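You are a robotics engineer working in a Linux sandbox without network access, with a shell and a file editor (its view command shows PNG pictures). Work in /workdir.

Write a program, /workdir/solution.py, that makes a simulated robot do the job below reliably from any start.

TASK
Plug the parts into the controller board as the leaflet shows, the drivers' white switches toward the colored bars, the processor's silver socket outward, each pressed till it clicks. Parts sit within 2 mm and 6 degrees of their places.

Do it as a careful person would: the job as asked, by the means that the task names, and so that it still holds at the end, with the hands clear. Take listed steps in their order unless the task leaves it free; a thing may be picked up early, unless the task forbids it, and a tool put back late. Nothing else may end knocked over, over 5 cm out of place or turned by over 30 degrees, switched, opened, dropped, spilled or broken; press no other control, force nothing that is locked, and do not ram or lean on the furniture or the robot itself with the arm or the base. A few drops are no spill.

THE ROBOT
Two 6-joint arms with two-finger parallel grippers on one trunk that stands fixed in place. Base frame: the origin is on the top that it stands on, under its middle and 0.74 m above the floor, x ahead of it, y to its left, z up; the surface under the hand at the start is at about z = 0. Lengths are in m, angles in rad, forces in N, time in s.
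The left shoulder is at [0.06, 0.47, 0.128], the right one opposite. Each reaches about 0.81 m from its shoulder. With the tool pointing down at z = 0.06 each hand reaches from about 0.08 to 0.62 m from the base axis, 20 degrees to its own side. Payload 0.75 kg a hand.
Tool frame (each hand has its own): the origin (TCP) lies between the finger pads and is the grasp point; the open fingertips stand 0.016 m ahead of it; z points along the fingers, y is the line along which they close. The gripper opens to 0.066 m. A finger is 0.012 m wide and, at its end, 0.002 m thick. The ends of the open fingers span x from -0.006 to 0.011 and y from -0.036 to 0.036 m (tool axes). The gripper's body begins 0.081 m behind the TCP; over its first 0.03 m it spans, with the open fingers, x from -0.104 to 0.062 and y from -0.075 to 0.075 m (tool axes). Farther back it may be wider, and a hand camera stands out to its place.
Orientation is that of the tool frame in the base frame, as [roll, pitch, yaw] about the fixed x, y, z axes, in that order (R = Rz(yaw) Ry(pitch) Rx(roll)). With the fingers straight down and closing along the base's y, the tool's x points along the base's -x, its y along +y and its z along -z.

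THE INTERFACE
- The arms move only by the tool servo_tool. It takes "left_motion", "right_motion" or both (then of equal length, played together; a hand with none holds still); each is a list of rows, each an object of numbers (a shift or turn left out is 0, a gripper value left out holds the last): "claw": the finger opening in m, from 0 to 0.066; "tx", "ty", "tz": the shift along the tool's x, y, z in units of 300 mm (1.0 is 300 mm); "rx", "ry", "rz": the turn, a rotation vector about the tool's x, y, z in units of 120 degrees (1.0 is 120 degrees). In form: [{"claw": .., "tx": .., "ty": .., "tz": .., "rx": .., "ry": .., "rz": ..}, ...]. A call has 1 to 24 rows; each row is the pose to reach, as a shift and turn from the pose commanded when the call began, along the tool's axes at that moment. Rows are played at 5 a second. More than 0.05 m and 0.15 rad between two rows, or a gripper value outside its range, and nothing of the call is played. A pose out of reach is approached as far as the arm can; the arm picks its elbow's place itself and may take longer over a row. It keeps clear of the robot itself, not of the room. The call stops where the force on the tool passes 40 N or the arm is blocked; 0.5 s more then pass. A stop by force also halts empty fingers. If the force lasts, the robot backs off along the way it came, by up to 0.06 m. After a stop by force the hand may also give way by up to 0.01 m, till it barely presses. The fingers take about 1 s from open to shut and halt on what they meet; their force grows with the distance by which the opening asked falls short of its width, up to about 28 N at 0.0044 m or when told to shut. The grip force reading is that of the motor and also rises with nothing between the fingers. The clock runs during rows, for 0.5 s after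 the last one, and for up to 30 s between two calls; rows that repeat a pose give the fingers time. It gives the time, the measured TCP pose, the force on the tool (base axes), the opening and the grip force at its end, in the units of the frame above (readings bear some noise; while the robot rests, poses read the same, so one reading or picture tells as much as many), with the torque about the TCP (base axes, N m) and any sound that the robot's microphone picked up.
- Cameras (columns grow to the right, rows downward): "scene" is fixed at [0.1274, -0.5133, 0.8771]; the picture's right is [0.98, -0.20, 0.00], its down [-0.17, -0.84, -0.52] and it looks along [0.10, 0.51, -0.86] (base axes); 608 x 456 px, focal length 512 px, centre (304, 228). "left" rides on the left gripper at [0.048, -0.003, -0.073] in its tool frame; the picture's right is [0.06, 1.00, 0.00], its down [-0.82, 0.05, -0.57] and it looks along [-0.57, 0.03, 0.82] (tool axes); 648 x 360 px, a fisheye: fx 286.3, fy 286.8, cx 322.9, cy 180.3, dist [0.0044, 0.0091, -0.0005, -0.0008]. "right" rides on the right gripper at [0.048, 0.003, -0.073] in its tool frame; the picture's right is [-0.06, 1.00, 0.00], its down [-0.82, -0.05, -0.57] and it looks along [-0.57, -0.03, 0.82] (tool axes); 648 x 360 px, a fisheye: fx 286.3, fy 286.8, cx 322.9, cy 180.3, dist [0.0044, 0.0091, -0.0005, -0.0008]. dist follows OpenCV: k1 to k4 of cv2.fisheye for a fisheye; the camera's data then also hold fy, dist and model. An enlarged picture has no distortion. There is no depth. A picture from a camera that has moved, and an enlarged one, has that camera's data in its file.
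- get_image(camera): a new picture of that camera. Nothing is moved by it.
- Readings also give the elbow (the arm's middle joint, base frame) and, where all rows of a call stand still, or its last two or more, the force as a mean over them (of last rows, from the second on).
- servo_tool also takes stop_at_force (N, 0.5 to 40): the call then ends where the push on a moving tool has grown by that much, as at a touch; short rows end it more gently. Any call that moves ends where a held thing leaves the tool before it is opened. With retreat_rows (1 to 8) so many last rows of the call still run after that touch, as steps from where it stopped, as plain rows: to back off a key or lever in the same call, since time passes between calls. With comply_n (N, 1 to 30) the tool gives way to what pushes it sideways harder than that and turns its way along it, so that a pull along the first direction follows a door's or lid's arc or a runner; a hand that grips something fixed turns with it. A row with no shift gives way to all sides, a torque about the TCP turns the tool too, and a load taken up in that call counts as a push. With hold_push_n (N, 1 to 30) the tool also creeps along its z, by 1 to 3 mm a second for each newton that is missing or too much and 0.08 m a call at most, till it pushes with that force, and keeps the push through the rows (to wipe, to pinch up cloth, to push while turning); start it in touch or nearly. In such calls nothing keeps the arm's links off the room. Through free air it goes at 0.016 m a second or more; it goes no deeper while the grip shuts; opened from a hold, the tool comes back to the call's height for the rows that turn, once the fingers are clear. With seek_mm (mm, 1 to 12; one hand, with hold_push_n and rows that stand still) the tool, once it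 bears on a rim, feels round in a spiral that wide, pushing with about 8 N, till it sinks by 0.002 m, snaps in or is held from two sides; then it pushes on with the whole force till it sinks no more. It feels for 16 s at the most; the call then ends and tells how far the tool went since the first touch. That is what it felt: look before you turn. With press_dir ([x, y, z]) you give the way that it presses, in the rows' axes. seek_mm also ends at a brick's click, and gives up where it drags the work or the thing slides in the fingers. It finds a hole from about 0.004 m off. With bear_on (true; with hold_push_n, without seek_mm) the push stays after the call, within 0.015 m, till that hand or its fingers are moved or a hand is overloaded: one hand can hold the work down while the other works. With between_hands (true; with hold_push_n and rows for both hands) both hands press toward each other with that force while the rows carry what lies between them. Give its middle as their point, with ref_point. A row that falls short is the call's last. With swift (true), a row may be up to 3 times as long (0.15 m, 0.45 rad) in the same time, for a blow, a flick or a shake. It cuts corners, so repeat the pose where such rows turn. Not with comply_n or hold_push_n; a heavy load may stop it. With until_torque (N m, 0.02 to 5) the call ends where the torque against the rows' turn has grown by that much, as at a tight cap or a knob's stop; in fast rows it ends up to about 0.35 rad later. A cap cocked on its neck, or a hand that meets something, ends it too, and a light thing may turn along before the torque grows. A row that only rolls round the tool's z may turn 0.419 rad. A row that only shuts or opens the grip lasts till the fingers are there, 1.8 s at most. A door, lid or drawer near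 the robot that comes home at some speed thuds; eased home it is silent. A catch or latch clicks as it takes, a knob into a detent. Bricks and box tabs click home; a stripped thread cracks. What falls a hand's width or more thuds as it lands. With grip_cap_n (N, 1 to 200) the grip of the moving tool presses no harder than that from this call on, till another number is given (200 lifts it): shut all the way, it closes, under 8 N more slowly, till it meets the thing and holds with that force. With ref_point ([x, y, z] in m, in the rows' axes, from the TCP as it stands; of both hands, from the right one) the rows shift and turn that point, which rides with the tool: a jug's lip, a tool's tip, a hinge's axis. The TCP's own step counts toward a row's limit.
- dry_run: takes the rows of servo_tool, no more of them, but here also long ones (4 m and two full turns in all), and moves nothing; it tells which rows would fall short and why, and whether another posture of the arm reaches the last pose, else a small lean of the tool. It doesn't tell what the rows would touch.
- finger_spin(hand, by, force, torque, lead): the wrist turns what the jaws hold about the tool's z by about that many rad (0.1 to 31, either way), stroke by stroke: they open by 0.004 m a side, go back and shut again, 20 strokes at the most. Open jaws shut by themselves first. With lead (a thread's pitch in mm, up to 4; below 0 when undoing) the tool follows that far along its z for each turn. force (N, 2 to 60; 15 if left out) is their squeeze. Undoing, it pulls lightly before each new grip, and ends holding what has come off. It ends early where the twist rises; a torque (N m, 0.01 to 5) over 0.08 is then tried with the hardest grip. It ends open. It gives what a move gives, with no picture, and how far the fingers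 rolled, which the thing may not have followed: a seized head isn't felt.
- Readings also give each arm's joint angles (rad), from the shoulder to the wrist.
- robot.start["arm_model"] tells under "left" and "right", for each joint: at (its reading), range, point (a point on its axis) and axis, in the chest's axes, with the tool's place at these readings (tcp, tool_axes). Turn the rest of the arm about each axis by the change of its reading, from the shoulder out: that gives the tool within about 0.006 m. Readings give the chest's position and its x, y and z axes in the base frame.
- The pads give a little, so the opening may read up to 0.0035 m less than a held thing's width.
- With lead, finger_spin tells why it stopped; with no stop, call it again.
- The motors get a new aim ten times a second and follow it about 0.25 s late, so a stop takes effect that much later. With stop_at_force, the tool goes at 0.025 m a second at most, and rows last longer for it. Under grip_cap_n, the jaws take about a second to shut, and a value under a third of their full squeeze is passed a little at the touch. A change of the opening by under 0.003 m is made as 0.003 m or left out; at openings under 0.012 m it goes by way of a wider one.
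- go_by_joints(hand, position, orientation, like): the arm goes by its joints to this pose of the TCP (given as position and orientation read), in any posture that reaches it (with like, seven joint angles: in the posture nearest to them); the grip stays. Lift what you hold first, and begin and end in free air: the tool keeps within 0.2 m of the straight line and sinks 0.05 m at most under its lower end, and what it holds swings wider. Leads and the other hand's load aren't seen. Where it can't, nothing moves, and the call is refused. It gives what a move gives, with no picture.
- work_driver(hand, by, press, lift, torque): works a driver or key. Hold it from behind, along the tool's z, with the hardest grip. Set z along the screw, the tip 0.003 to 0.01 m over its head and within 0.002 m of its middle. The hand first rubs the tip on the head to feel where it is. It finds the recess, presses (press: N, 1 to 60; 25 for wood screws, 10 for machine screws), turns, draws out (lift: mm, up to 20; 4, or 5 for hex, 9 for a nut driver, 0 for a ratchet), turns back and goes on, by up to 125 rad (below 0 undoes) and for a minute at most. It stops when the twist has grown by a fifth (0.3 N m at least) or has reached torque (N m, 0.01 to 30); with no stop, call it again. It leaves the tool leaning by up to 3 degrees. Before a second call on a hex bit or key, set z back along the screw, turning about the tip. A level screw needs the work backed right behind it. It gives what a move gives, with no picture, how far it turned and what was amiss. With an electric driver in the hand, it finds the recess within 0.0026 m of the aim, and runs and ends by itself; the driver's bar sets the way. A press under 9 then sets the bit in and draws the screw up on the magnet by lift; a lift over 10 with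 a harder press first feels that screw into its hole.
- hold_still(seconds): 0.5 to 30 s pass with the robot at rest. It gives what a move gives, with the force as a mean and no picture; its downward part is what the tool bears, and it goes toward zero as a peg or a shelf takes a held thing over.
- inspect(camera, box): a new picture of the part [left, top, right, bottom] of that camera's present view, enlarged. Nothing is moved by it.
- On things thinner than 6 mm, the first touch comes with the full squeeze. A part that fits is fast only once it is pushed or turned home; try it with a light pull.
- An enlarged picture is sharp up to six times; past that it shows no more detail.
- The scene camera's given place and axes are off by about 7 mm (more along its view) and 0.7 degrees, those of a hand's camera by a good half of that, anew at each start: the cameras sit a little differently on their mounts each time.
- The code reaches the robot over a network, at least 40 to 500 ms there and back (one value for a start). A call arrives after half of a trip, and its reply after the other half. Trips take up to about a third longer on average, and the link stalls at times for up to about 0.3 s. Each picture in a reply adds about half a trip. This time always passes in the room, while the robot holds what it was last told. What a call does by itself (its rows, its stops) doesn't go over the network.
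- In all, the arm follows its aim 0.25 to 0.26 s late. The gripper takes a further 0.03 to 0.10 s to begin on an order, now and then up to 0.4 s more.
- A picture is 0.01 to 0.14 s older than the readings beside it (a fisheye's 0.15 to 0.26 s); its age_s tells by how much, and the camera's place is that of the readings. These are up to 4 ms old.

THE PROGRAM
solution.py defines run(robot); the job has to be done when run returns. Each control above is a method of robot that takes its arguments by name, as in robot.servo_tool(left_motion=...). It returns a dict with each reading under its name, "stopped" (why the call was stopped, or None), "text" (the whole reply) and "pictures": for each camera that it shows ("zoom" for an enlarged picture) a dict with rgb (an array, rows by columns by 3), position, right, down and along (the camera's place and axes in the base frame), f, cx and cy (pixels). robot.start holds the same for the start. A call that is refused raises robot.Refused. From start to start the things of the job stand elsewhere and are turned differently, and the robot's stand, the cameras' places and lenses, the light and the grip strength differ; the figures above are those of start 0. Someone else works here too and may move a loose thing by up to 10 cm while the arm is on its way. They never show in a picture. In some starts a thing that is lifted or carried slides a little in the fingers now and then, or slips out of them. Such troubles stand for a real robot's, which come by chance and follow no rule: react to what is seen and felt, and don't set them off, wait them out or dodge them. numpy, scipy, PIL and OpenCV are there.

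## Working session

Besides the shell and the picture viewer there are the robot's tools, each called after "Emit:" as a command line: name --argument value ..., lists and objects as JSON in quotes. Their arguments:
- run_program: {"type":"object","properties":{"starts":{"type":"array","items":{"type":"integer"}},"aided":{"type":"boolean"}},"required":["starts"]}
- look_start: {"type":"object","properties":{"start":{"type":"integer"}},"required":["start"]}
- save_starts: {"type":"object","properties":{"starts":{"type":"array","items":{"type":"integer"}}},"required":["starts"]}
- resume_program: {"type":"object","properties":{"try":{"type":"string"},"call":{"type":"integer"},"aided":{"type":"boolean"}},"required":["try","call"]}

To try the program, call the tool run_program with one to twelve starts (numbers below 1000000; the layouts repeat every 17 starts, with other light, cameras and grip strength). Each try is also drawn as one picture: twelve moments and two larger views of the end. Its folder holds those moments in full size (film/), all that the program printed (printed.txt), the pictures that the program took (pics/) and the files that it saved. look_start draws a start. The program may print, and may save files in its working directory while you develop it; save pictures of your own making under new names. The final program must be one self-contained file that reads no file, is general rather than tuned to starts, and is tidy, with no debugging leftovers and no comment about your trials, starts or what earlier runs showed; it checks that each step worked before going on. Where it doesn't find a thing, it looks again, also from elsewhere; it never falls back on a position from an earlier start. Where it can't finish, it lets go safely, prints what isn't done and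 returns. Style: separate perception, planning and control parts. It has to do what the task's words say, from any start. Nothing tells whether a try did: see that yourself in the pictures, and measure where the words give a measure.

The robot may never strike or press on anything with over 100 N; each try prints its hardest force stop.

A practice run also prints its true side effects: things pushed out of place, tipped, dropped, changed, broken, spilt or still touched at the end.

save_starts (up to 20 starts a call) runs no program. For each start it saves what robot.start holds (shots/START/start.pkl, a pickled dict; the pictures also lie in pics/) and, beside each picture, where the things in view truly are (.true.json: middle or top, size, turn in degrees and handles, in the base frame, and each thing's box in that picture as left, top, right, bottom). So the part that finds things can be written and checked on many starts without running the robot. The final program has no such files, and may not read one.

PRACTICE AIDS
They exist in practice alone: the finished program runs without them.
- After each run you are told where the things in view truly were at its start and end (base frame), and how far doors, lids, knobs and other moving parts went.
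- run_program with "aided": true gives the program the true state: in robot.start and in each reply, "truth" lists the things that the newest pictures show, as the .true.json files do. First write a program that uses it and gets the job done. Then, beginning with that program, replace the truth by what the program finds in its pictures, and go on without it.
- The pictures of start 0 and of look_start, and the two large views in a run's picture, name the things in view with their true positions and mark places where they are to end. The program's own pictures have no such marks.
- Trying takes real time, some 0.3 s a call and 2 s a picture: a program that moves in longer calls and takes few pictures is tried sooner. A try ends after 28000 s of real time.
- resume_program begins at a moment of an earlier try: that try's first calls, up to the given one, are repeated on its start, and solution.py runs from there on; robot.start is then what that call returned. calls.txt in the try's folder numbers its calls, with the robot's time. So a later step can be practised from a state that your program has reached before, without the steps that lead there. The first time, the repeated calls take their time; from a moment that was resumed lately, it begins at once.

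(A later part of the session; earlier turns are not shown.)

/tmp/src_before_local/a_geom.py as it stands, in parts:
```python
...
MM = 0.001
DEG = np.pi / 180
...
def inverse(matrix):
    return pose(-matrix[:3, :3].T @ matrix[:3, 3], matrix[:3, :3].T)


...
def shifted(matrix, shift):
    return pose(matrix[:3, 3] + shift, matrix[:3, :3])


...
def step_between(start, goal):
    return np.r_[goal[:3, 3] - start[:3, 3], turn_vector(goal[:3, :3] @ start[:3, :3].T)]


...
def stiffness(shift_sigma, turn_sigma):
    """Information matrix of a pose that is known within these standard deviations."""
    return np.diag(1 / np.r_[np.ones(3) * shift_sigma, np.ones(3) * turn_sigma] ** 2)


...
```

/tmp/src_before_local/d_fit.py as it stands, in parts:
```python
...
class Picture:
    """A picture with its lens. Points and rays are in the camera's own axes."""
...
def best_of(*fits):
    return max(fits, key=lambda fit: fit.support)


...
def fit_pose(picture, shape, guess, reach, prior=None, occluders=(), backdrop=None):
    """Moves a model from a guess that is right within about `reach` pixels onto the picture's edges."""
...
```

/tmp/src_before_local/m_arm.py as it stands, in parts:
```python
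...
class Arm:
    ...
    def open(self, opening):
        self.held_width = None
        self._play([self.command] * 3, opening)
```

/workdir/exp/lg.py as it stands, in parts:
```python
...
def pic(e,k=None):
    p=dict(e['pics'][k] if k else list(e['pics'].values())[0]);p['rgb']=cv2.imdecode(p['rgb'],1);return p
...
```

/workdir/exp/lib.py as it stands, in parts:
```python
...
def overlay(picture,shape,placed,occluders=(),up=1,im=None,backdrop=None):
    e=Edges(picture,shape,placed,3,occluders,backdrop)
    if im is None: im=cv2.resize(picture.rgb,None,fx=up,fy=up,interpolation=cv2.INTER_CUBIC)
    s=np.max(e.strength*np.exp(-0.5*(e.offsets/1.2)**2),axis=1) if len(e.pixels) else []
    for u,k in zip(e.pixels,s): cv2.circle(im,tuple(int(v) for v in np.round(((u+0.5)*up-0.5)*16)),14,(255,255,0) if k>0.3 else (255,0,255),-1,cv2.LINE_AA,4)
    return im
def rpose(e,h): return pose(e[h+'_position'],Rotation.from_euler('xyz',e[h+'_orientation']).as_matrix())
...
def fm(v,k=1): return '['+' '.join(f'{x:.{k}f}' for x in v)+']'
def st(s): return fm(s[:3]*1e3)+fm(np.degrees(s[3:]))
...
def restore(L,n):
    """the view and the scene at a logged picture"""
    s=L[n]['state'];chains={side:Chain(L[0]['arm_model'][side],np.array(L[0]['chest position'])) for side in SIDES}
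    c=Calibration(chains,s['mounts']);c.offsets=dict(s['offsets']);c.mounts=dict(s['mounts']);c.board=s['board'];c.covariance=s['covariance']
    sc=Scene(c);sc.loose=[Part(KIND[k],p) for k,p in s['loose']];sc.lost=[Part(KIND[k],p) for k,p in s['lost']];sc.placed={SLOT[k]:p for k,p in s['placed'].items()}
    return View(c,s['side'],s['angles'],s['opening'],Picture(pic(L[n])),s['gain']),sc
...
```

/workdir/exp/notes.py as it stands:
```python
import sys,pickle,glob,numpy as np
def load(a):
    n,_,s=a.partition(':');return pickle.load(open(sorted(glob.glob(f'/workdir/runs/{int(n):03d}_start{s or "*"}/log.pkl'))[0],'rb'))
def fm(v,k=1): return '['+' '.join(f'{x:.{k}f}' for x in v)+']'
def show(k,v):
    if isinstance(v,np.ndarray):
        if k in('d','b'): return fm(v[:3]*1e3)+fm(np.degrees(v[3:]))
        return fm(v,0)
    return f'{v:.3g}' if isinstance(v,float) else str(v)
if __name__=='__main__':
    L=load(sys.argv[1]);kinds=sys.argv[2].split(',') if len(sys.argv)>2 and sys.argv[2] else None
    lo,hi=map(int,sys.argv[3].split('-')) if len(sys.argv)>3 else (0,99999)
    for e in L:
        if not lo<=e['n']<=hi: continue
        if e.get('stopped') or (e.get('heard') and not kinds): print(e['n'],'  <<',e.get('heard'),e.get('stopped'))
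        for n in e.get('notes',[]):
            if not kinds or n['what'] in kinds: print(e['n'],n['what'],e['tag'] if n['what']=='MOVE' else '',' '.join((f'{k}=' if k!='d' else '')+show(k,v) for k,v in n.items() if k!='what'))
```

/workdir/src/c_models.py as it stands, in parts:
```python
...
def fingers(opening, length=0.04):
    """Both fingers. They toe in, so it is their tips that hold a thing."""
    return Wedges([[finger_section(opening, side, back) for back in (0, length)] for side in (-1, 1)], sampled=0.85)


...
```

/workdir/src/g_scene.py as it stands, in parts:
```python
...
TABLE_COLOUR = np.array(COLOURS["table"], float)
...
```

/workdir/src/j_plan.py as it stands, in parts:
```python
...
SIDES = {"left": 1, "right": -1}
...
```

View /workdir/tmp/a.png

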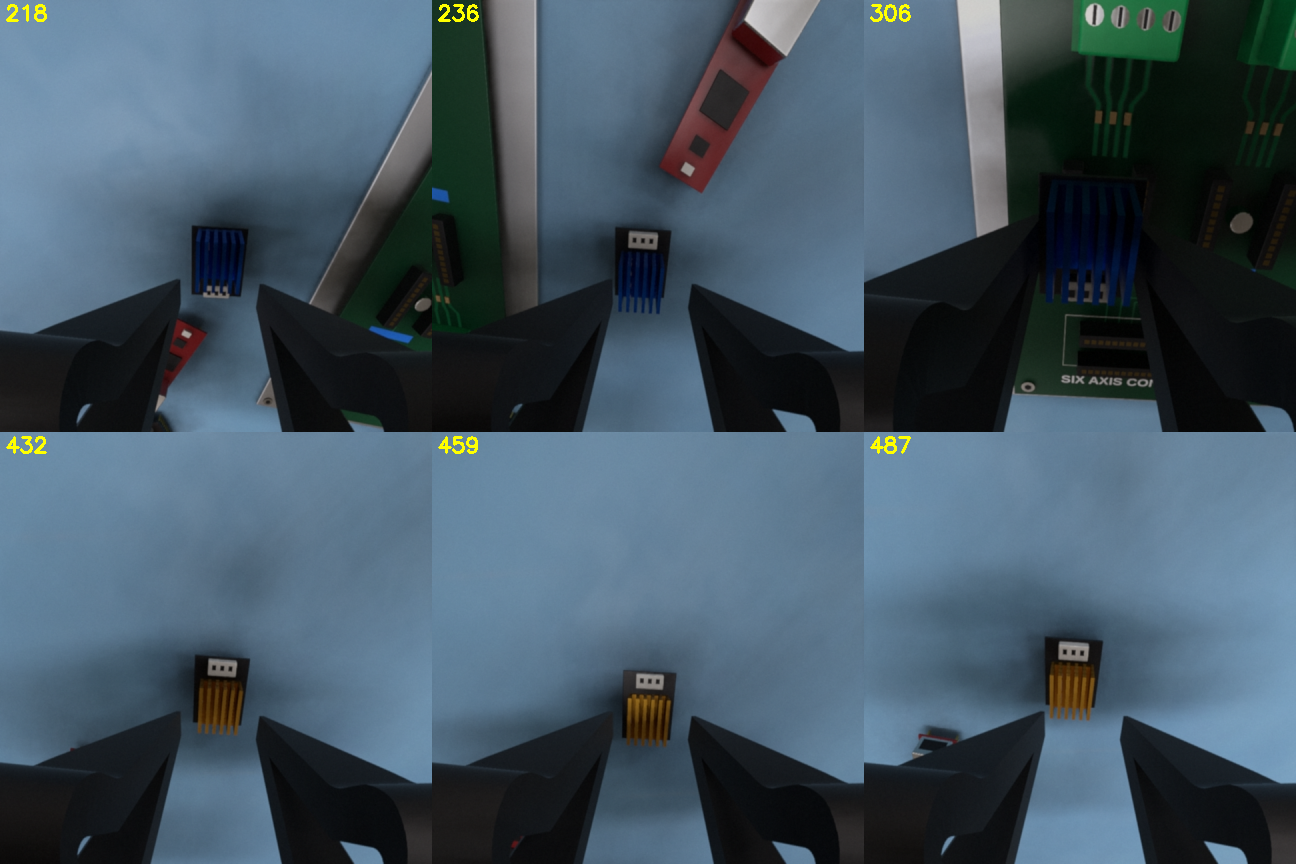

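```bash
cd /workdir/exp; cat lib.py rec.py | head -120; cat ../src/d_fit.py
```

```text
import glob as _g
def note(**k): pass
TAG=[None]
exec(''.join(open(f).read() for f in sorted(_g.glob('/workdir/src/*.py'))))
from lg import *
np.set_printoptions(precision=4,suppress=True,linewidth=200)
def overlay(picture,shape,placed,occluders=(),up=1,im=None,backdrop=None):
    e=Edges(picture,shape,placed,3,occluders,backdrop)
    if im is None: im=cv2.resize(picture.rgb,None,fx=up,fy=up,interpolation=cv2.INTER_CUBIC)
    s=np.max(e.strength*np.exp(-0.5*(e.offsets/1.2)**2),axis=1) if len(e.pixels) else []
    for u,k in zip(e.pixels,s): cv2.circle(im,tuple(int(v) for v in np.round(((u+0.5)*up-0.5)*16)),14,(255,255,0) if k>0.3 else (255,0,255),-1,cv2.LINE_AA,4)
    return im
def rpose(e,h): return pose(e[h+'_position'],Rotation.from_euler('xyz',e[h+'_orientation']).as_matrix())
def with_readings(L):
    last=None
    for e in L:
        if 'left_position' in e: last=e
        e['R']=last
    return L
def fm(v,k=1): return '['+' '.join(f'{x:.{k}f}' for x in v)+']'
def st(s): return fm(s[:3]*1e3)+fm(np.degrees(s[3:]))
KIND={k.name:k for k in KINDS};SLOT={s.name:s for st_ in LEAFLET_STEPS for s in st_}
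def restore(L,n):
    """the view and the scene at a logged picture"""
    s=L[n]['state'];chains={side:Chain(L[0]['arm_model'][side],np.array(L[0]['chest position'])) for side in SIDES}
    c=Calibration(chains,s['mounts']);c.offsets=dict(s['offsets']);c.mounts=dict(s['mounts']);c.board=s['board'];c.covariance=s['covariance']
    sc=Scene(c);sc.loose=[Part(KIND[k],p) for k,p in s['loose']];sc.lost=[Part(KIND[k],p) for k,p in s['lost']];sc.placed={SLOT[k]:p for k,p in s['placed'].items()}
    return View(c,s['side'],s['angles'],s['opening'],Picture(pic(L[n])),s['gain']),sc
def restore_ground(L,sc,upto):
    """rebuilds the ground of a restored scene from the logged survey pictures"""
    for e in L[:upto]:
        if 'state' in e and e['kw']['box']==[162,0,486,180]:
            v,s=restore(L,e['n']);sc.ground.add(v,(s if s.loose else sc).solids(board=BOARD_OUTLINE))
def begun(L):
    """a Job after replaying the logged survey through the present code"""
    class Robot:
        Refused=KeyboardInterrupt
        def reply(s,e):
            r={k:v for k,v in e.items() if k not in('pics','call','kw','n','tag','notes','state','load')}
            r['pictures']={k:pic(e,k) for k in e['pics']};return r
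        def __init__(s): s.n=0;s.start=s.reply(L[0])
        def __getattr__(s,name):
            def f(**kw):
                s.n+=1;assert L[s.n]['call']==name,(s.n,name,L[s.n]['call']);return s.reply(L[s.n])
            return f
    job=Job(Robot());job.begin();return job

# ---- development recorder (not part of the final program) ----
import pickle, time
np.set_printoptions(precision=4,suppress=True,linewidth=200)
LOG=[];TAG=[None]
def _rec(name,kw,r):
    e={k:v for k,v in r.items() if k!='pictures'}
    e['pics']={k:{a:(b if a!='rgb' else cv2.imencode('.png',b)[1]) for a,b in p.items()} for k,p in r.get('pictures',{}).items()}
    e.update(call=name,kw=kw,n=len(LOG),tag=TAG[0]);LOG.append(e)
_call=Link.call
def _logged(self,name,**kw):
    if not LOG: _rec('start',{},self.robot.start)
    r=_call(self,name,**kw);_rec(name,kw,r);return r
Link.call=_logged
def note(**kw): LOG[-1].setdefault('notes',[]).append(kw)
def save_log(): pickle.dump(LOG,open('log.pkl','wb'))
import copy
STATE={}
_init=Eyes.__init__
def _eyes_init(self,link): _init(self,link);STATE['eyes']=self
Eyes.__init__=_eyes_init
_zoom=Eyes._zoom
def _zoom_logged(self,side,corners):
    v=_zoom(self,side,corners);c,s=self.calibration,self.scene
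    LOG[-1]['state']=dict(side=side,angles=v.angles,opening=self.link.readings[side+'_width'],gain=v.gain,offsets=dict(c.offsets),mounts=dict(c.mounts),board=c.board,covariance=c.covariance,
        loose=[(p.kind.name,p.pose) for p in s.loose],placed={k.name:p for k,p in s.placed.items()},lost=[(p.kind.name,p.pose) for p in s.lost])
    return v
Eyes._zoom=_zoom_logged
_see_load=Eyes.see_load
def _see_load_logged(self,side,load):
    before=(load.kind.name,load.pose,load.grip.tool,load.grip.width,load.support)
    try: return _see_load(self,side,load)
    finally: LOG[-1]['load']=before
Eyes.see_load=_see_load_logged


# ======================================================================================
# Perception: pictures and fitting a model to their edges
# ======================================================================================

class Picture:
    """A picture with its lens. Points and rays are in the camera's own axes."""

    def __init__(self, data):
        self.rgb = np.asarray(data["rgb"])
        self.height, self.width = self.rgb.shape[:2]
        self.focal = np.array([data["f"], data.get("fy", data["f"])], float)
        self.centre = np.array([data["cx"], data["cy"]], float) - 0.5
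        self.fisheye = np.asarray(data["dist"], float) if data.get("model") == "fisheye" else None
        self.stated_pose = pose(data["position"], Rotation.from_matrix(
            np.c_[data["right"], data["down"], data["along"]]).as_matrix())
        self.smooth = cv2.GaussianBlur(self.rgb.astype(np.float32), (0, 0), 0.8)

    def _bend(self, angle):
        return angle * (1 + sum(k * angle ** (2 * n + 2) for n, k in enumerate(self.fisheye)))

    def project(self, points):
        points = np.asarray(points, float)
        if self.fisheye is None:
            return self.centre + self.focal * points[..., :2] / np.maximum(points[..., 2:], 1e-6)
        side = np.maximum(np.linalg.norm(points[..., :2], axis=-1, keepdims=True), 1e-9)
        return self.centre + self.focal * points[..., :2] * self._bend(np.arctan2(side, points[..., 2:])) / side

    def rays(self, pixels):
        flat = (np.asarray(pixels, float) - self.centre) / self.focal
        if self.fisheye is None:
            return np.concatenate([flat, np.ones_like(flat[..., :1])], axis=-1)
        bent = np.maximum(np.linalg.norm(flat, axis=-1, keepdims=True), 1e-9)
        angle = bent
        for _ in range(4):
            angle = angle - (self._bend(angle) - bent)
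        return np.concatenate([flat / bent * np.sin(angle), np.cos(angle)], axis=-1)

    def shows(self, pixels, border=0):
        inside = np.all((pixels >= border) & (pixels <= np.array([self.width, self.height]) - 1 - border), axis=-1)
        if self.fisheye is not None:
            inside &= np.linalg.norm(pixels - self.centre, axis=-1) < 0.48 * self.width - border
        return inside

    def sample(self, pixels):
        pixels = pixels.astype(np.float32)
        return cv2.remap(self.smooth, pixels[..., 0], pixels[..., 1], cv2.INTER_LINEAR, borderMode=cv2.BORDER_REPLICATE)


def hidden_by(occluders, points):
    """Which of these points (camera axes) lie behind one of the (shape, pose in the camera) pairs."""
    hidden = np.zeros(len(points), bool)
    for shape, placed in occluders:
        hidden |= shape.cast(inverse(placed)[:3, 3], points @ placed[:3, :3])[0] < 1
    return hidden


class Edges:
    """The model's visible edge samples at one pose, each with the picture's edges found across it."""

    CANDIDATES = 4

    def __init__(self, picture, shape, placed, search, occluders=(), backdrop=None):
        self.picture = picture
        eye = inverse(placed)[:3, 3]
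        points = shape.outline_points(eye)
        seen = apply(placed, points)
        index = np.flatnonzero((seen[:, 2] > 0.01) & picture.shows(picture.project(seen), 4))
        index = index[shape.cast(eye, shape.points[index] - eye)[0] > 1 - 0.15 * MM / np.linalg.norm(seen[index], axis=1)]
        index = index[~hidden_by(occluders, seen[index])]
        expected, real = self._contrast(shape, index, eye, backdrop)
        self.index, self.expected = index[real], expected[real]
        self.points = points[self.index]
        self.printed = ~shape.solid[shape.owner[self.index]]
        self.pixels = picture.project(seen[self.index])
        ahead = picture.project(apply(placed, self.points + 0.1 * MM * shape.tangent[self.index]))
        along = unit(ahead - self.pixels)
        self.normals = np.c_[along[:, 1], -along[:, 0]]
        self.offsets, self.strength = self._search(along, search)

    def _contrast(self, shape, index, eye, backdrop):
        """The change of colour expected across each sample (zero: any), and whether it is an edge at all."""
        rays = shape.points[index] - eye
        aside = unit(np.cross(shape.tangent[index], rays)) * 0.2 * MM
        sides = [shape.cast(eye, rays + sign * aside, prints=True) for sign in (-1, 1)]
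        (reach_a, box_a, face_a), (reach_b, box_b, face_b) = sides
        palette = np.vstack([shape.colour, backdrop if backdrop is not None else np.full(3, np.nan)])
        change = np.nan_to_num(np.log(palette[box_b] + 20) - np.log(palette[box_a] + 20))
        size = np.linalg.norm(change, axis=1)
        jump = np.abs(np.minimum(reach_a, 9) - np.minimum(reach_b, 9)) * np.linalg.norm(rays, axis=1) > 2 * MM
        real = (size > 0) | ((box_a < 0) != (box_b < 0)) | ((box_a >= 0) & ((face_a != face_b) | jump))
        flush = (face_a == face_b) & ~jump
        return unit(change) * ((size > 1.2) | (flush & (size > 0.4)))[:, None], real

    def _search(self, along, search):
        if not len(along):
            return np.zeros((2, 0, self.CANDIDATES))
        steps = np.arange(-search - 2, search + 3, dtype=float)
        line = self.pixels[:, None] + steps[:, None] * self.normals[:, None]
        profile = sum(self.picture.sample(line + k * along[:, None]) for k in (-1.2, 0, 1.2)) / 3
        slope = (profile[:, 2:] - profile[:, :-2]) / np.sqrt(profile.mean(axis=(1, 2)) + 15)[:, None, None]
        response = np.where(self.expected.any(axis=1)[:, None], np.einsum("nsc,nc->ns", slope, self.expected),
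                            np.linalg.norm(slope, axis=2))
        before, peak, after = response[:, :-2], response[:, 1:-1], response[:, 2:]
        is_peak = (peak > before) & (peak >= after) & (peak > 0) & self.picture.shows(line[:, 2:-2])
        offsets = steps[2:-2] + np.clip((after - before) / np.maximum(2 * (2 * peak - before - after), 1e-6), -0.5, 0.5)
        strength = is_peak * peak ** 3 / (np.abs(peak) ** 3 + 1.0)
        best = np.argsort(-strength * np.exp(-0.3 * (offsets / search) ** 2), axis=1)[:, :self.CANDIDATES]
        return np.take_along_axis(offsets, best, 1), np.take_along_axis(strength, best, 1)

    def moved(self, seen):
        """How far the samples have gone across their edges, if they now lie at these camera points."""
        return np.sum((self.picture.project(seen) - self.pixels) * self.normals, axis=-1)

    def pull(self, moved, sigma):
        """For each sample: how far off the picture's edge lies, and the trust in that."""
        miss = self.offsets - moved[:, None]
        weight = self.strength * np.exp(-0.5 * (miss / sigma) ** 2)
        total = weight.sum(axis=1)
        return (weight * miss).sum(axis=1) / (total + 1e-9), total / (total + 0.25)


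@dataclass
class Fit:
    pose: np.ndarray          # the model's frame in the camera's axes
    support: float            # the share of its visible edges that the picture bears out
    count: int
    information: np.ndarray   # about the model's origin, in the camera's axes


def best_of(*fits):
    return max(fits, key=lambda fit: fit.support)


def first_good(fits, enough):
    """The first of these fits that is good enough, or else the best."""
    best = None
    for fit in fits:
        best = best_of(fit, best or fit)
        if best.support > enough:
            break
    return best


def fit_pose(picture, shape, guess, reach, prior=None, occluders=(), backdrop=None):
    """Moves a model from a guess that is right within about `reach` pixels onto the picture's edges."""
    prior = stiffness(0.03, 0.3) if prior is None else prior
    placed, support, count, information = guess, 0.0, 0, np.zeros((6, 6))
    sigma = max(reach / 2, 1.5)
    while True:
        edges = Edges(picture, shape, placed, int(np.ceil(2.5 * sigma)) + 1, occluders, backdrop)
        count = len(edges.points)
        if count < 20:
            return Fit(placed, 0.0, count, information)
        base = apply(placed, edges.points)
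        slopes = np.stack([edges.moved(apply(nudged(placed, step), edges.points)) - edges.moved(base)
                           for step in np.eye(6) * 1e-5], axis=1) / 1e-5
        last = sigma <= 1.5
        for width in np.geomspace(sigma, 0.8 if last else sigma / 2.2, 10):
            miss, trust = edges.pull(edges.moved(apply(placed, edges.points)), width)
            information = (slopes.T * trust) @ slopes / (2 * width) ** 2
            push = (slopes.T * trust) @ miss / (2 * width) ** 2 + prior @ step_between(placed, guess)
            placed = nudged(placed, np.linalg.solve(information + prior, push))
        if last:
            miss = edges.offsets - edges.moved(apply(placed, edges.points))[:, None]
            support = float(np.mean(np.max(edges.strength * np.exp(-0.5 * (miss / 1.2) ** 2), axis=1)))
            return Fit(placed, support, count, information)
        sigma = max(sigma / 2.2, 1.5)
```

```bash
cd /workdir/exp; cat > x1.py <<'E'
from lib import *
from notes import load
import sys,glob
for d in sorted(glob.glob('/workdir/runs/025_start*')):
    L=load('25:'+d.split('start')[1]);s0=L[0]
    last=[e for e in L if 'state' in e][-1]['state']
    for side in SIDES:
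        P=Picture(pic(s0,side));tool=rpose(s0,side);mount=inverse(tool)@P.stated_pose
        stated,model=inverse(mount),fingers(s0[side+'_width'])
        fits=[fit_pose(P,model,shifted(stated,np.array([a,b,0])*MM),10,stiffness(0.005,0.4*DEG),backdrop=TABLE_COLOUR) for a in(-4,0,4) for b in(-5,0,5)]
        f=best_of(*fits)
        print(d[-3:],side,'sup %.2f n %d'%(f.support,f.count),st(step_between(stated,f.pose)),'final mount',st(step_between(mount,last['mounts'][side])),fm(np.degrees(last['offsets'][side])))
    del L
E
python x1.py
```

```text
307 left sup 0.79 n 200 [0.5 0.9 1.0][-0.2 -0.1 -0.2] final mount [1.5 -0.8 -0.2][-0.2 -0.2 0.0] [0.7 0.4 0.5 -0.5 0.1 -0.9]
307 right sup 0.83 n 200 [1.4 2.0 -0.1][-0.6 0.0 -0.1] final mount [1.3 -1.3 0.9][-0.0 0.3 0.1] [0.1 0.3 0.2 1.3 -1.6 4.8]
308 left sup 0.81 n 202 [5.0 -1.0 -4.4][-0.3 -0.0 -0.3] final mount [-3.7 -4.5 2.6][0.2 0.1 0.2] [-1.0 -0.1 0.2 3.9 -2.0 4.3]
308 right sup 0.96 n 200 [3.8 -0.9 1.4][-0.4 0.1 -0.2] final mount [0.1 -3.7 -2.2][-0.1 0.2 0.1] [0.1 -0.1 -0.3 0.7 -2.8 0.8]
310 left sup 0.94 n 200 [2.7 5.2 3.3][0.1 -0.2 0.4] final mount [6.6 -2.9 0.6][0.2 -0.5 -0.1] [1.7 0.1 -0.2 -3.4 1.9 1.1]
310 right sup 0.95 n 202 [1.6 -1.3 -2.8][-0.3 0.1 0.4] final mount [-2.5 -1.4 1.4][0.4 0.0 -0.1] [1.1 0.0 0.0 -1.9 -0.9 -1.5]
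311 left sup 0.78 n 200 [-0.4 2.8 2.7][0.0 0.3 -1.1] final mount [6.4 -1.8 -5.0][0.2 0.1 -0.1] [-0.3 0.4 -0.2 -1.2 -1.4 -2.3]
311 right sup 0.81 n 200 [-1.7 1.5 -1.2][-0.4 0.0 -0.0] final mount [0.6 1.7 1.8][-0.1 -0.1 0.0] [1.0 -0.2 0.2 -4.0 -0.6 -0.7]
312 left sup 0.86 n 200 [1.4 1.0 -4.0][-0.5 -0.1 -0.3] final mount [-1.8 -1.5 3.6][-0.1 0.3 0.1] [-0.2 -0.0 0.1 1.3 1.8 1.7]
312 right sup 0.96 n 200 [0.8 3.3 -4.7][-0.3 0.1 0.1] final mount [0.1 -0.6 5.6][0.1 0.1 0.0] [0.4 -0.1 -0.2 -0.4 0.9 -0.6]
313 left sup 0.96 n 200 [3.6 -1.0 5.1][-0.1 -0.2 -0.1] final mount [2.4 -4.2 -4.7][-0.3 -0.3 -0.0] [-1.5 0.0 0.0 3.4 -0.9 -2.4]
313 right sup 0.98 n 200 [-0.6 1.0 -1.7][-0.1 -0.0 0.3] final mount [0.0 0.4 1.9][-0.1 -0.1 -0.1] [-1.0 0.1 -0.1 2.2 0.7 0.5]
317 left sup 0.77 n 200 [1.7 2.6 1.8][-0.5 -0.2 -0.3] final mount [2.5 -2.7 -0.8][-0.5 0.5 0.0] [1.1 0.1 0.3 -1.6 1.4 3.4]
317 right sup 0.94 n 200 [3.3 0.4 -1.6][-0.4 0.2 -0.7] final mount [-0.4 -3.3 1.5][-0.1 0.1 0.3] [0.1 0.1 0.1 0.7 -0.4 2.9]
318 left sup 0.78 n 200 [-0.7 3.4 0.9][-0.5 -0.2 0.1] final mount [3.2 0.6 1.0][0.1 0.3 -0.0] [-0.3 -0.5 -0.7 2.4 2.3 0.1]
318 right sup 0.84 n 202 [-6.4 -1.9 -8.7][-0.4 -0.0 0.4] final mount [-7.0 6.2 6.1][0.2 0.1 -0.1] [0.7 -0.4 -0.9 -0.3 -0.3 2.7]
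319 left sup 0.83 n 202 [-3.4 -0.8 -8.1][-0.2 -0.1 0.2] final mount [-4.7 3.5 6.3][-0.1 -0.3 -0.1] [0.3 0.1 -0.1 -2.4 -0.4 1.8]
319 right sup 0.87 n 200 [-1.3 5.1 2.5][-0.6 -0.1 -0.2] final mount [5.4 1.2 0.5][-0.3 0.2 0.0] [0.2 0.1 0.2 -2.1 1.6 2.9]
320 left sup 0.95 n 201 [0.6 -1.3 -5.5][-0.4 -0.2 -0.2] final mount [-4.7 -0.6 3.6][-0.2 0.3 -0.0] [0.5 0.4 0.2 -1.9 -0.2 -2.9]
320 right sup 0.91 n 202 [1.7 -2.8 6.0][-0.5 0.2 -0.2] final mount [0.7 -1.4 -6.6][0.1 0.3 0.1] [-0.5 0.0 -0.3 0.7 1.3 -0.2]
321 left sup 0.97 n 200 [2.5 -0.3 1.4][-0.4 -0.2 0.4] final mount [0.3 -2.3 -2.1][0.4 0.2 -0.2] [0.9 0.2 0.3 -2.4 0.7 -4.7]
321 right sup 0.96 n 200 [0.3 -0.3 4.7][-0.1 0.2 0.1] final mount [2.7 0.2 -3.7][0.3 -0.2 -0.0] [-0.9 0.4 0.3 2.0 1.1 2.9]
322 left sup 0.93 n 201 [-0.6 -2.3 2.4][-0.0 -0.1 0.2] final mount [-0.1 0.9 -3.0][0.2 -0.3 -0.1] [0.5 0.1 -0.2 -0.5 0.5 -2.0]
322 right sup 0.88 n 200 [0.6 1.3 -4.6][-0.3 0.2 -0.1] final mount [-1.6 -0.9 4.5][0.0 0.1 0.0] [0.6 0.2 0.6 -0.5 -2.8 2.3]
```

```bash
cd /workdir/exp; cat > x2.py <<'E'
from lib import *
from notes import load
L=load('25:311');s0=L[0];side='left'
P=Picture(pic(s0,side));tool=rpose(s0,side);mount=inverse(tool)@P.stated_pose
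stated,model=inverse(mount),fingers(s0[side+'_width'])
fits=[fit_pose(P,model,shifted(stated,np.array([a,b,0])*MM),10,stiffness(0.005,0.4*DEG),backdrop=TABLE_COLOUR) for a in(-4,0,4) for b in(-5,0,5)]
for f in fits: print('%.2f'%f.support,st(step_between(mount,inverse(f.pose))))
f=best_of(*fits)
prev=None
for e in L:
    if 'state' in e and e['state']['side']==side and e['n']<260:
        print(e['n'],st(step_between(mount,e['state']['mounts'][side])),fm(np.degrees(e['state']['offsets'][side])))
im=overlay(P,model,f.pose,up=2,backdrop=TABLE_COLOUR)
v,sc=restore(L,236)
im2=overlay(v.picture,fingers(L[236]['state']['opening']),inverse(sc.calibration.mounts[side]),backdrop=TABLE_COLOUR)
im2=cv2.resize(im2,(720,720))
cv2.imwrite('/workdir/tmp/a.png',np.hstack([im[:,200:1100],im2])[:,:,::-1])
E
rm -f ../tmp/a.png; python x2.py
```

```text
0.23 [-5.2 4.4 0.0][0.0 0.1 -0.0]
0.49 [-0.2 2.2 6.5][-0.1 0.1 -0.1]
0.78 [3.9 0.7 -0.5][-0.4 -0.0 1.1]
0.40 [3.0 -0.4 -4.1][0.1 0.1 -0.1]
0.78 [3.9 0.7 -0.6][-0.4 -0.0 1.1]
0.78 [3.9 0.7 -0.5][-0.4 -0.0 1.1]
0.23 [-3.0 -2.7 -9.7][0.2 0.1 -0.1]
0.63 [2.7 -6.3 1.4][0.2 0.2 -1.2]
0.63 [2.7 -6.3 1.4][0.3 0.2 -1.2]
6 [3.9 0.3 -0.6][-0.2 0.0 0.4] [-0.0 0.5 -0.6 -1.3 -1.4 -0.2]
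8 [3.9 0.3 -0.6][-0.2 0.0 0.4] [-0.0 0.5 -0.6 -1.3 -1.4 -0.2]
10 [3.9 0.3 -0.6][-0.2 0.0 0.4] [-0.0 0.5 -0.6 -1.3 -1.4 -0.2]
12 [3.9 0.3 -0.6][-0.2 0.0 0.4] [-0.0 0.5 -0.6 -1.3 -1.4 -0.2]
14 [3.9 0.3 -0.6][-0.2 0.0 0.4] [-0.0 0.5 -0.6 -1.3 -1.4 -0.2]
16 [3.9 0.3 -0.6][-0.2 0.0 0.4] [-0.0 0.5 -0.6 -1.3 -1.4 -0.2]
18 [3.8 0.2 -0.6][-0.2 0.0 0.4] [-0.0 0.8 -0.8 -1.1 -0.4 -0.7]
21 [3.9 1.1 -0.8][0.5 0.0 0.4] [0.1 1.4 0.6 -0.7 -1.2 2.4]
23 [3.9 0.8 -1.3][0.4 0.2 0.4] [-0.0 2.0 1.8 -0.9 -1.8 -0.5]
216 [4.0 0.4 -1.2][0.2 0.2 0.3] [-0.7 1.1 0.3 -1.1 -1.1 -3.7]
218 [4.0 0.3 -1.4][0.2 0.2 0.3] [-0.6 1.4 0.9 -1.2 -1.6 -3.5]
234 [4.1 0.2 -1.6][0.3 0.2 0.2] [-0.4 1.5 1.1 -1.3 -1.7 -3.3]
236 [4.2 0.0 -1.8][0.3 0.2 0.2] [-0.4 1.3 0.8 -1.3 -1.6 -3.2]
246 [4.3 -0.1 -1.9][0.3 0.2 0.1] [-0.5 1.3 0.8 -1.2 -1.6 -3.2]
250 [4.5 -0.2 -2.0][0.3 0.2 0.1] [-0.5 1.3 0.8 -1.2 -1.6 -3.3]
```

View /workdir/tmp/a.png

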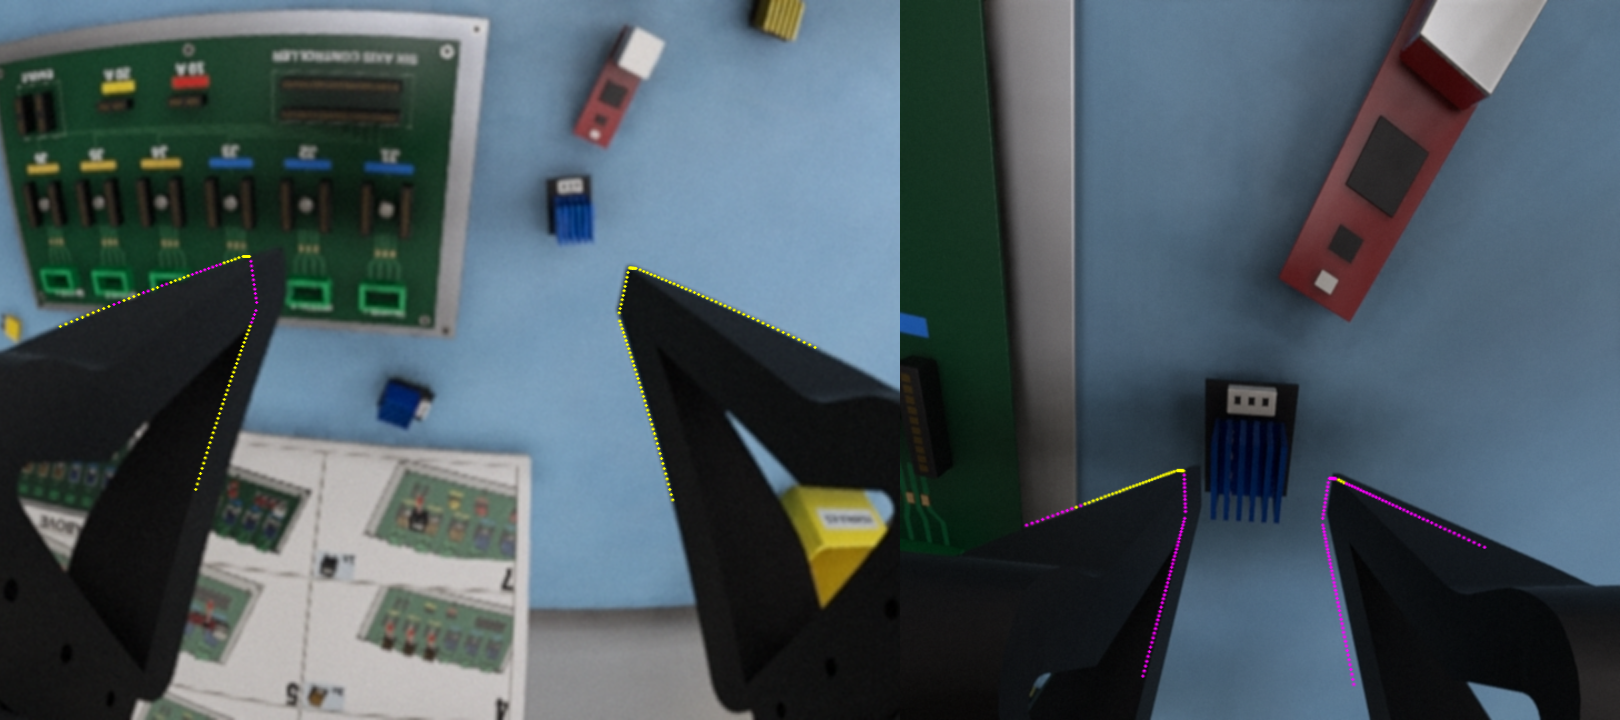

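```bash
cd /workdir; ls shots | tr '\n' ' '; ls runs | wc -l; ls runs/025_start311 | head; ls runs/025_start311/pics | head -5; cat src/o_hands.py; grep -n "class Wedges" -A28 src/b_shape.py; grep -n "def outward" -A6 src/*.py
```

```text
0 1 10 11 12 13 14 15 16 2 3 4 5 6 7 8 9 68
calls.txt
film
film.png
log.pkl
pics
printed.txt
solution.py
000_left.json
000_left.png
000_right.json
000_right.png
000_scene.json


# ======================================================================================
# Control: getting about
# ======================================================================================

def hand_pose(side, x, y, z, yaw=0, lean_back=0):
    """A pose of the left hand, or its mirror image for the right one."""
    return pose((x, SIDES[side] * y, z), about_z(SIDES[side] * yaw * DEG) @ about_y(lean_back * DEG) @ POINTING_DOWN)


class Hands:
    """Moves one arm at a time over the table, with the other one parked."""

    PARKED = (0.35, 0.42, 0.22)

    def __init__(self, link, planner):
        self.planner, self.calibration = planner, planner.calibration
        self.arms = {side: Arm(link, self.calibration, side) for side in SIDES}
        self.working = None

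    def take(self, side):
        if self.working != side:
            self.park()
        self.working = side
        return self.arms[side]

    def park(self):
        if self.working:
            self.go_over(self.arms[self.working], hand_pose(self.working, *self.PARKED))
        self.working = None

    def go_straight(self, arm, tool, stride=0.03, claw=None):
        arm.travel([self.calibration.angles_for(arm.side, tool)], claw, stride)

    def rise(self, arm, height):
        self.go_straight(arm, self.planner.raised(arm.side, shifted(arm.tool, height * Z), 0), stride=0.012)

    def go_over(self, arm, tool, load=None, claw=None):
        """Lifts the hand clear, brings it round over a pose and comes down to that."""
        points, height = finger_points(0.04), CARRY_HEIGHT
        if load:
            points = np.vstack([points, apply(load.pose, load.kind.shape.corners)])
            height += max(apply(end, FINGERTIP)[2] - apply(end, points)[:, 2].min() for end in (arm.tool, tool))
        lifts = [self.planner.raised(arm.side, arm.tool, height)]
        if apply(arm.tool, FINGERTIP)[2] < height - 0.02:
            lifts.insert(0, self.planner.raised(arm.side, shifted(arm.tool, 0.02 * Z), 0))
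        way = [self.calibration.angles_for(arm.side, lift) for lift in lifts]
        way += self.planner.route(arm.side, way[-1], self.planner.raised(arm.side, tool, height), points)
        arm.travel(way + [self.calibration.angles_for(arm.side, self.planner.raised(arm.side, tool, 0))], claw)
110:class Wedges:
111-    """Dark tapered bars, each given by the corners of its two ends. Only their outline counts as an edge."""
112-
113-    def __init__(self, bars, sampled=1.0):
114-        self.planes = [ConvexHull(np.vstack(bar)).equations for bar in bars]
115-        self.solid = np.ones(len(bars), bool)
116-        self.colour = np.full((len(bars), 3), 30.0)
117-        lines = []
118-        for i, (tip, base) in enumerate(bars):
119-            for k in range(4):
120-                lines += [(i, tip[k], tip[k - 1], 10), (i, tip[k], tip[k] + sampled * (base[k] - tip[k]), 40)]
121-        self.owner = np.concatenate([np.full(count, i) for i, _, _, count in lines])
122-        self.points = np.concatenate([np.linspace(a, b, count + 2)[1:-1] for _, a, b, count in lines])
123-        self.tangent = np.concatenate([np.tile(unit(b - a), (count, 1)) for _, a, b, count in lines])
124-
125-    def cast(self, origin, rays, prints=False):
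126-        reach, which = np.full(len(rays), np.inf), np.full(len(rays), -1)
127-        for i, planes in enumerate(self.planes):
128-            slope = rays @ planes[:, :3].T
129-            along = -(planes[:, :3] @ origin + planes[:, 3]) / np.where(slope == 0, 1e-12, slope)
130-            near, far = np.where(slope < 0, along, -np.inf).max(axis=1), np.where(slope < 0, np.inf, along).min(axis=1)
131-            hit = (near <= far) & (near > 0) & (near < reach)
132-            reach[hit], which[hit] = near[hit], i
133-        return reach, which, np.zeros(len(rays), int)
134-
135-    def outline_points(self, eye):
136-        return self.points
src/a_geom.py:87:def outward(*counts):
src/a_geom.py-88-    """The whole-numbered points within these counts of the origin, the nearest first."""
src/a_geom.py-89-    return sorted(itertools.product(*(range(-count, count + 1) for count in counts)), key=np.linalg.norm)
src/a_geom.py-90-
src/a_geom.py-91-
src/a_geom.py-92-def stiffness(shift_sigma, turn_sigma):
src/a_geom.py-93-    """Information matrix of a pose that is known within these standard deviations."""
```

Emit:
save_starts --starts '[400,401,402,403,404,405,406,407,408,409,410,411,412,413,414,415,416,417,418,419]'

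```text
shots/400: start.pkl, pics/000_scene.true.json, pics/000_right.true.json, pics/000_left.true.json
shots/401: start.pkl, pics/000_scene.true.json, pics/000_right.true.json, pics/000_left.true.json
shots/402: start.pkl, pics/000_scene.true.json, pics/000_right.true.json, pics/000_left.true.json
shots/403: start.pkl, pics/000_scene.true.json, pics/000_right.true.json, pics/000_left.true.json
shots/404: start.pkl, pics/000_scene.true.json, pics/000_right.true.json, pics/000_left.true.json
shots/405: start.pkl, pics/000_scene.true.json, pics/000_right.true.json, pics/000_left.true.json
shots/406: start.pkl, pics/000_scene.true.json, pics/000_right.true.json, pics/000_left.true.json
shots/407: start.pkl, pics/000_scene.true.json, pics/000_right.true.json, pics/000_left.true.json
shots/408: start.pkl, pics/000_scene.true.json, pics/000_right.true.json, pics/000_left.true.json
shots/409: start.pkl, pics/000_scene.true.json, pics/000_right.true.json, pics/000_left.true.json
shots/410: start.pkl, pics/000_scene.true.json, pics/000_right.true.json, pics/000_left.true.json
shots/411: start.pkl, pics/000_scene.true.json, pics/000_right.true.json, pics/000_left.true.json
shots/412: start.pkl, pics/000_scene.true.json, pics/000_right.true.json, pics/000_left.true.json
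shots/413: start.pkl, pics/000_scene.true.json, pics/000_right.true.json, pics/000_left.true.json
shots/414: start.pkl, pics/000_scene.true.json, pics/000_right.true.json, pics/000_left.true.json
shots/415: start.pkl, pics/000_scene.true.json, pics/000_right.true.json, pics/000_left.true.json
shots/416: start.pkl, pics/000_scene.true.json, pics/000_right.true.json, pics/000_left.true.json
shots/417: start.pkl, pics/000_scene.true.json, pics/000_right.true.json, pics/000_left.true.json
shots/418: start.pkl, pics/000_scene.true.json, pics/000_right.true.json, pics/000_left.true.json
shots/419: start.pkl, pics/000_scene.true.json, pics/000_right.true.json, pics/000_left.true.json
```

Emit:
save_starts --starts '[420,421,422,423,424,425,426,427,428,429,430,431,432,433,434,435,436,437,438,439]'

```text
shots/420: start.pkl, pics/000_scene.true.json, pics/000_right.true.json, pics/000_left.true.json
shots/421: start.pkl, pics/000_scene.true.json, pics/000_right.true.json, pics/000_left.true.json
shots/422: start.pkl, pics/000_scene.true.json, pics/000_right.true.json, pics/000_left.true.json
shots/423: start.pkl, pics/000_scene.true.json, pics/000_right.true.json, pics/000_left.true.json
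shots/424: start.pkl, pics/000_scene.true.json, pics/000_right.true.json, pics/000_left.true.json
shots/425: start.pkl, pics/000_scene.true.json, pics/000_right.true.json, pics/000_left.true.json
shots/426: start.pkl, pics/000_scene.true.json, pics/000_right.true.json, pics/000_left.true.json
shots/427: start.pkl, pics/000_scene.true.json, pics/000_right.true.json, pics/000_left.true.json
shots/428: start.pkl, pics/000_scene.true.json, pics/000_right.true.json, pics/000_left.true.json
shots/429: start.pkl, pics/000_scene.true.json, pics/000_right.true.json, pics/000_left.true.json
shots/430: start.pkl, pics/000_scene.true.json, pics/000_right.true.json, pics/000_left.true.json
shots/431: start.pkl, pics/000_scene.true.json, pics/000_right.true.json, pics/000_left.true.json
shots/432: start.pkl, pics/000_scene.true.json, pics/000_right.true.json, pics/000_left.true.json
shots/433: start.pkl, pics/000_scene.true.json, pics/000_right.true.json, pics/000_left.true.json
shots/434: start.pkl, pics/000_scene.true.json, pics/000_right.true.json, pics/000_left.true.json
shots/435: start.pkl, pics/000_scene.true.json, pics/000_right.true.json, pics/000_left.true.json
shots/436: start.pkl, pics/000_scene.true.json, pics/000_right.true.json, pics/000_left.true.json
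shots/437: start.pkl, pics/000_scene.true.json, pics/000_right.true.json, pics/000_left.true.json
shots/438: start.pkl, pics/000_scene.true.json, pics/000_right.true.json, pics/000_left.true.json
shots/439: start.pkl, pics/000_scene.true.json, pics/000_right.true.json, pics/000_left.true.json
```

```bash
cd /workdir/exp; cat > x3.py <<'E'
from lib import *
from notes import load
import sys,glob,pickle,time
S={}
for d in sorted(glob.glob('/workdir/shots/*')):
    s=pickle.load(open(d+'/start.pkl','rb'))
    for side in SIDES: S[d.split('/')[-1]+side[0]]=(s['pictures'][side],rpose(s,side),s[side+'_width'])
for d in sorted(glob.glob('/workdir/runs/02[15]_start*')):
    s=load(d.split('/')[-1][:3]+':'+d.split('start')[1])[0]
    for side in SIDES: S[d.split('start')[1]+side[0]]=(pic(s,side),rpose(s,side),s[side+'_width'])
pickle.dump(S,open('/workdir/tmp/fingerpics.pkl','wb'));print(len(S))
E
python x3.py
```

```text
162
```

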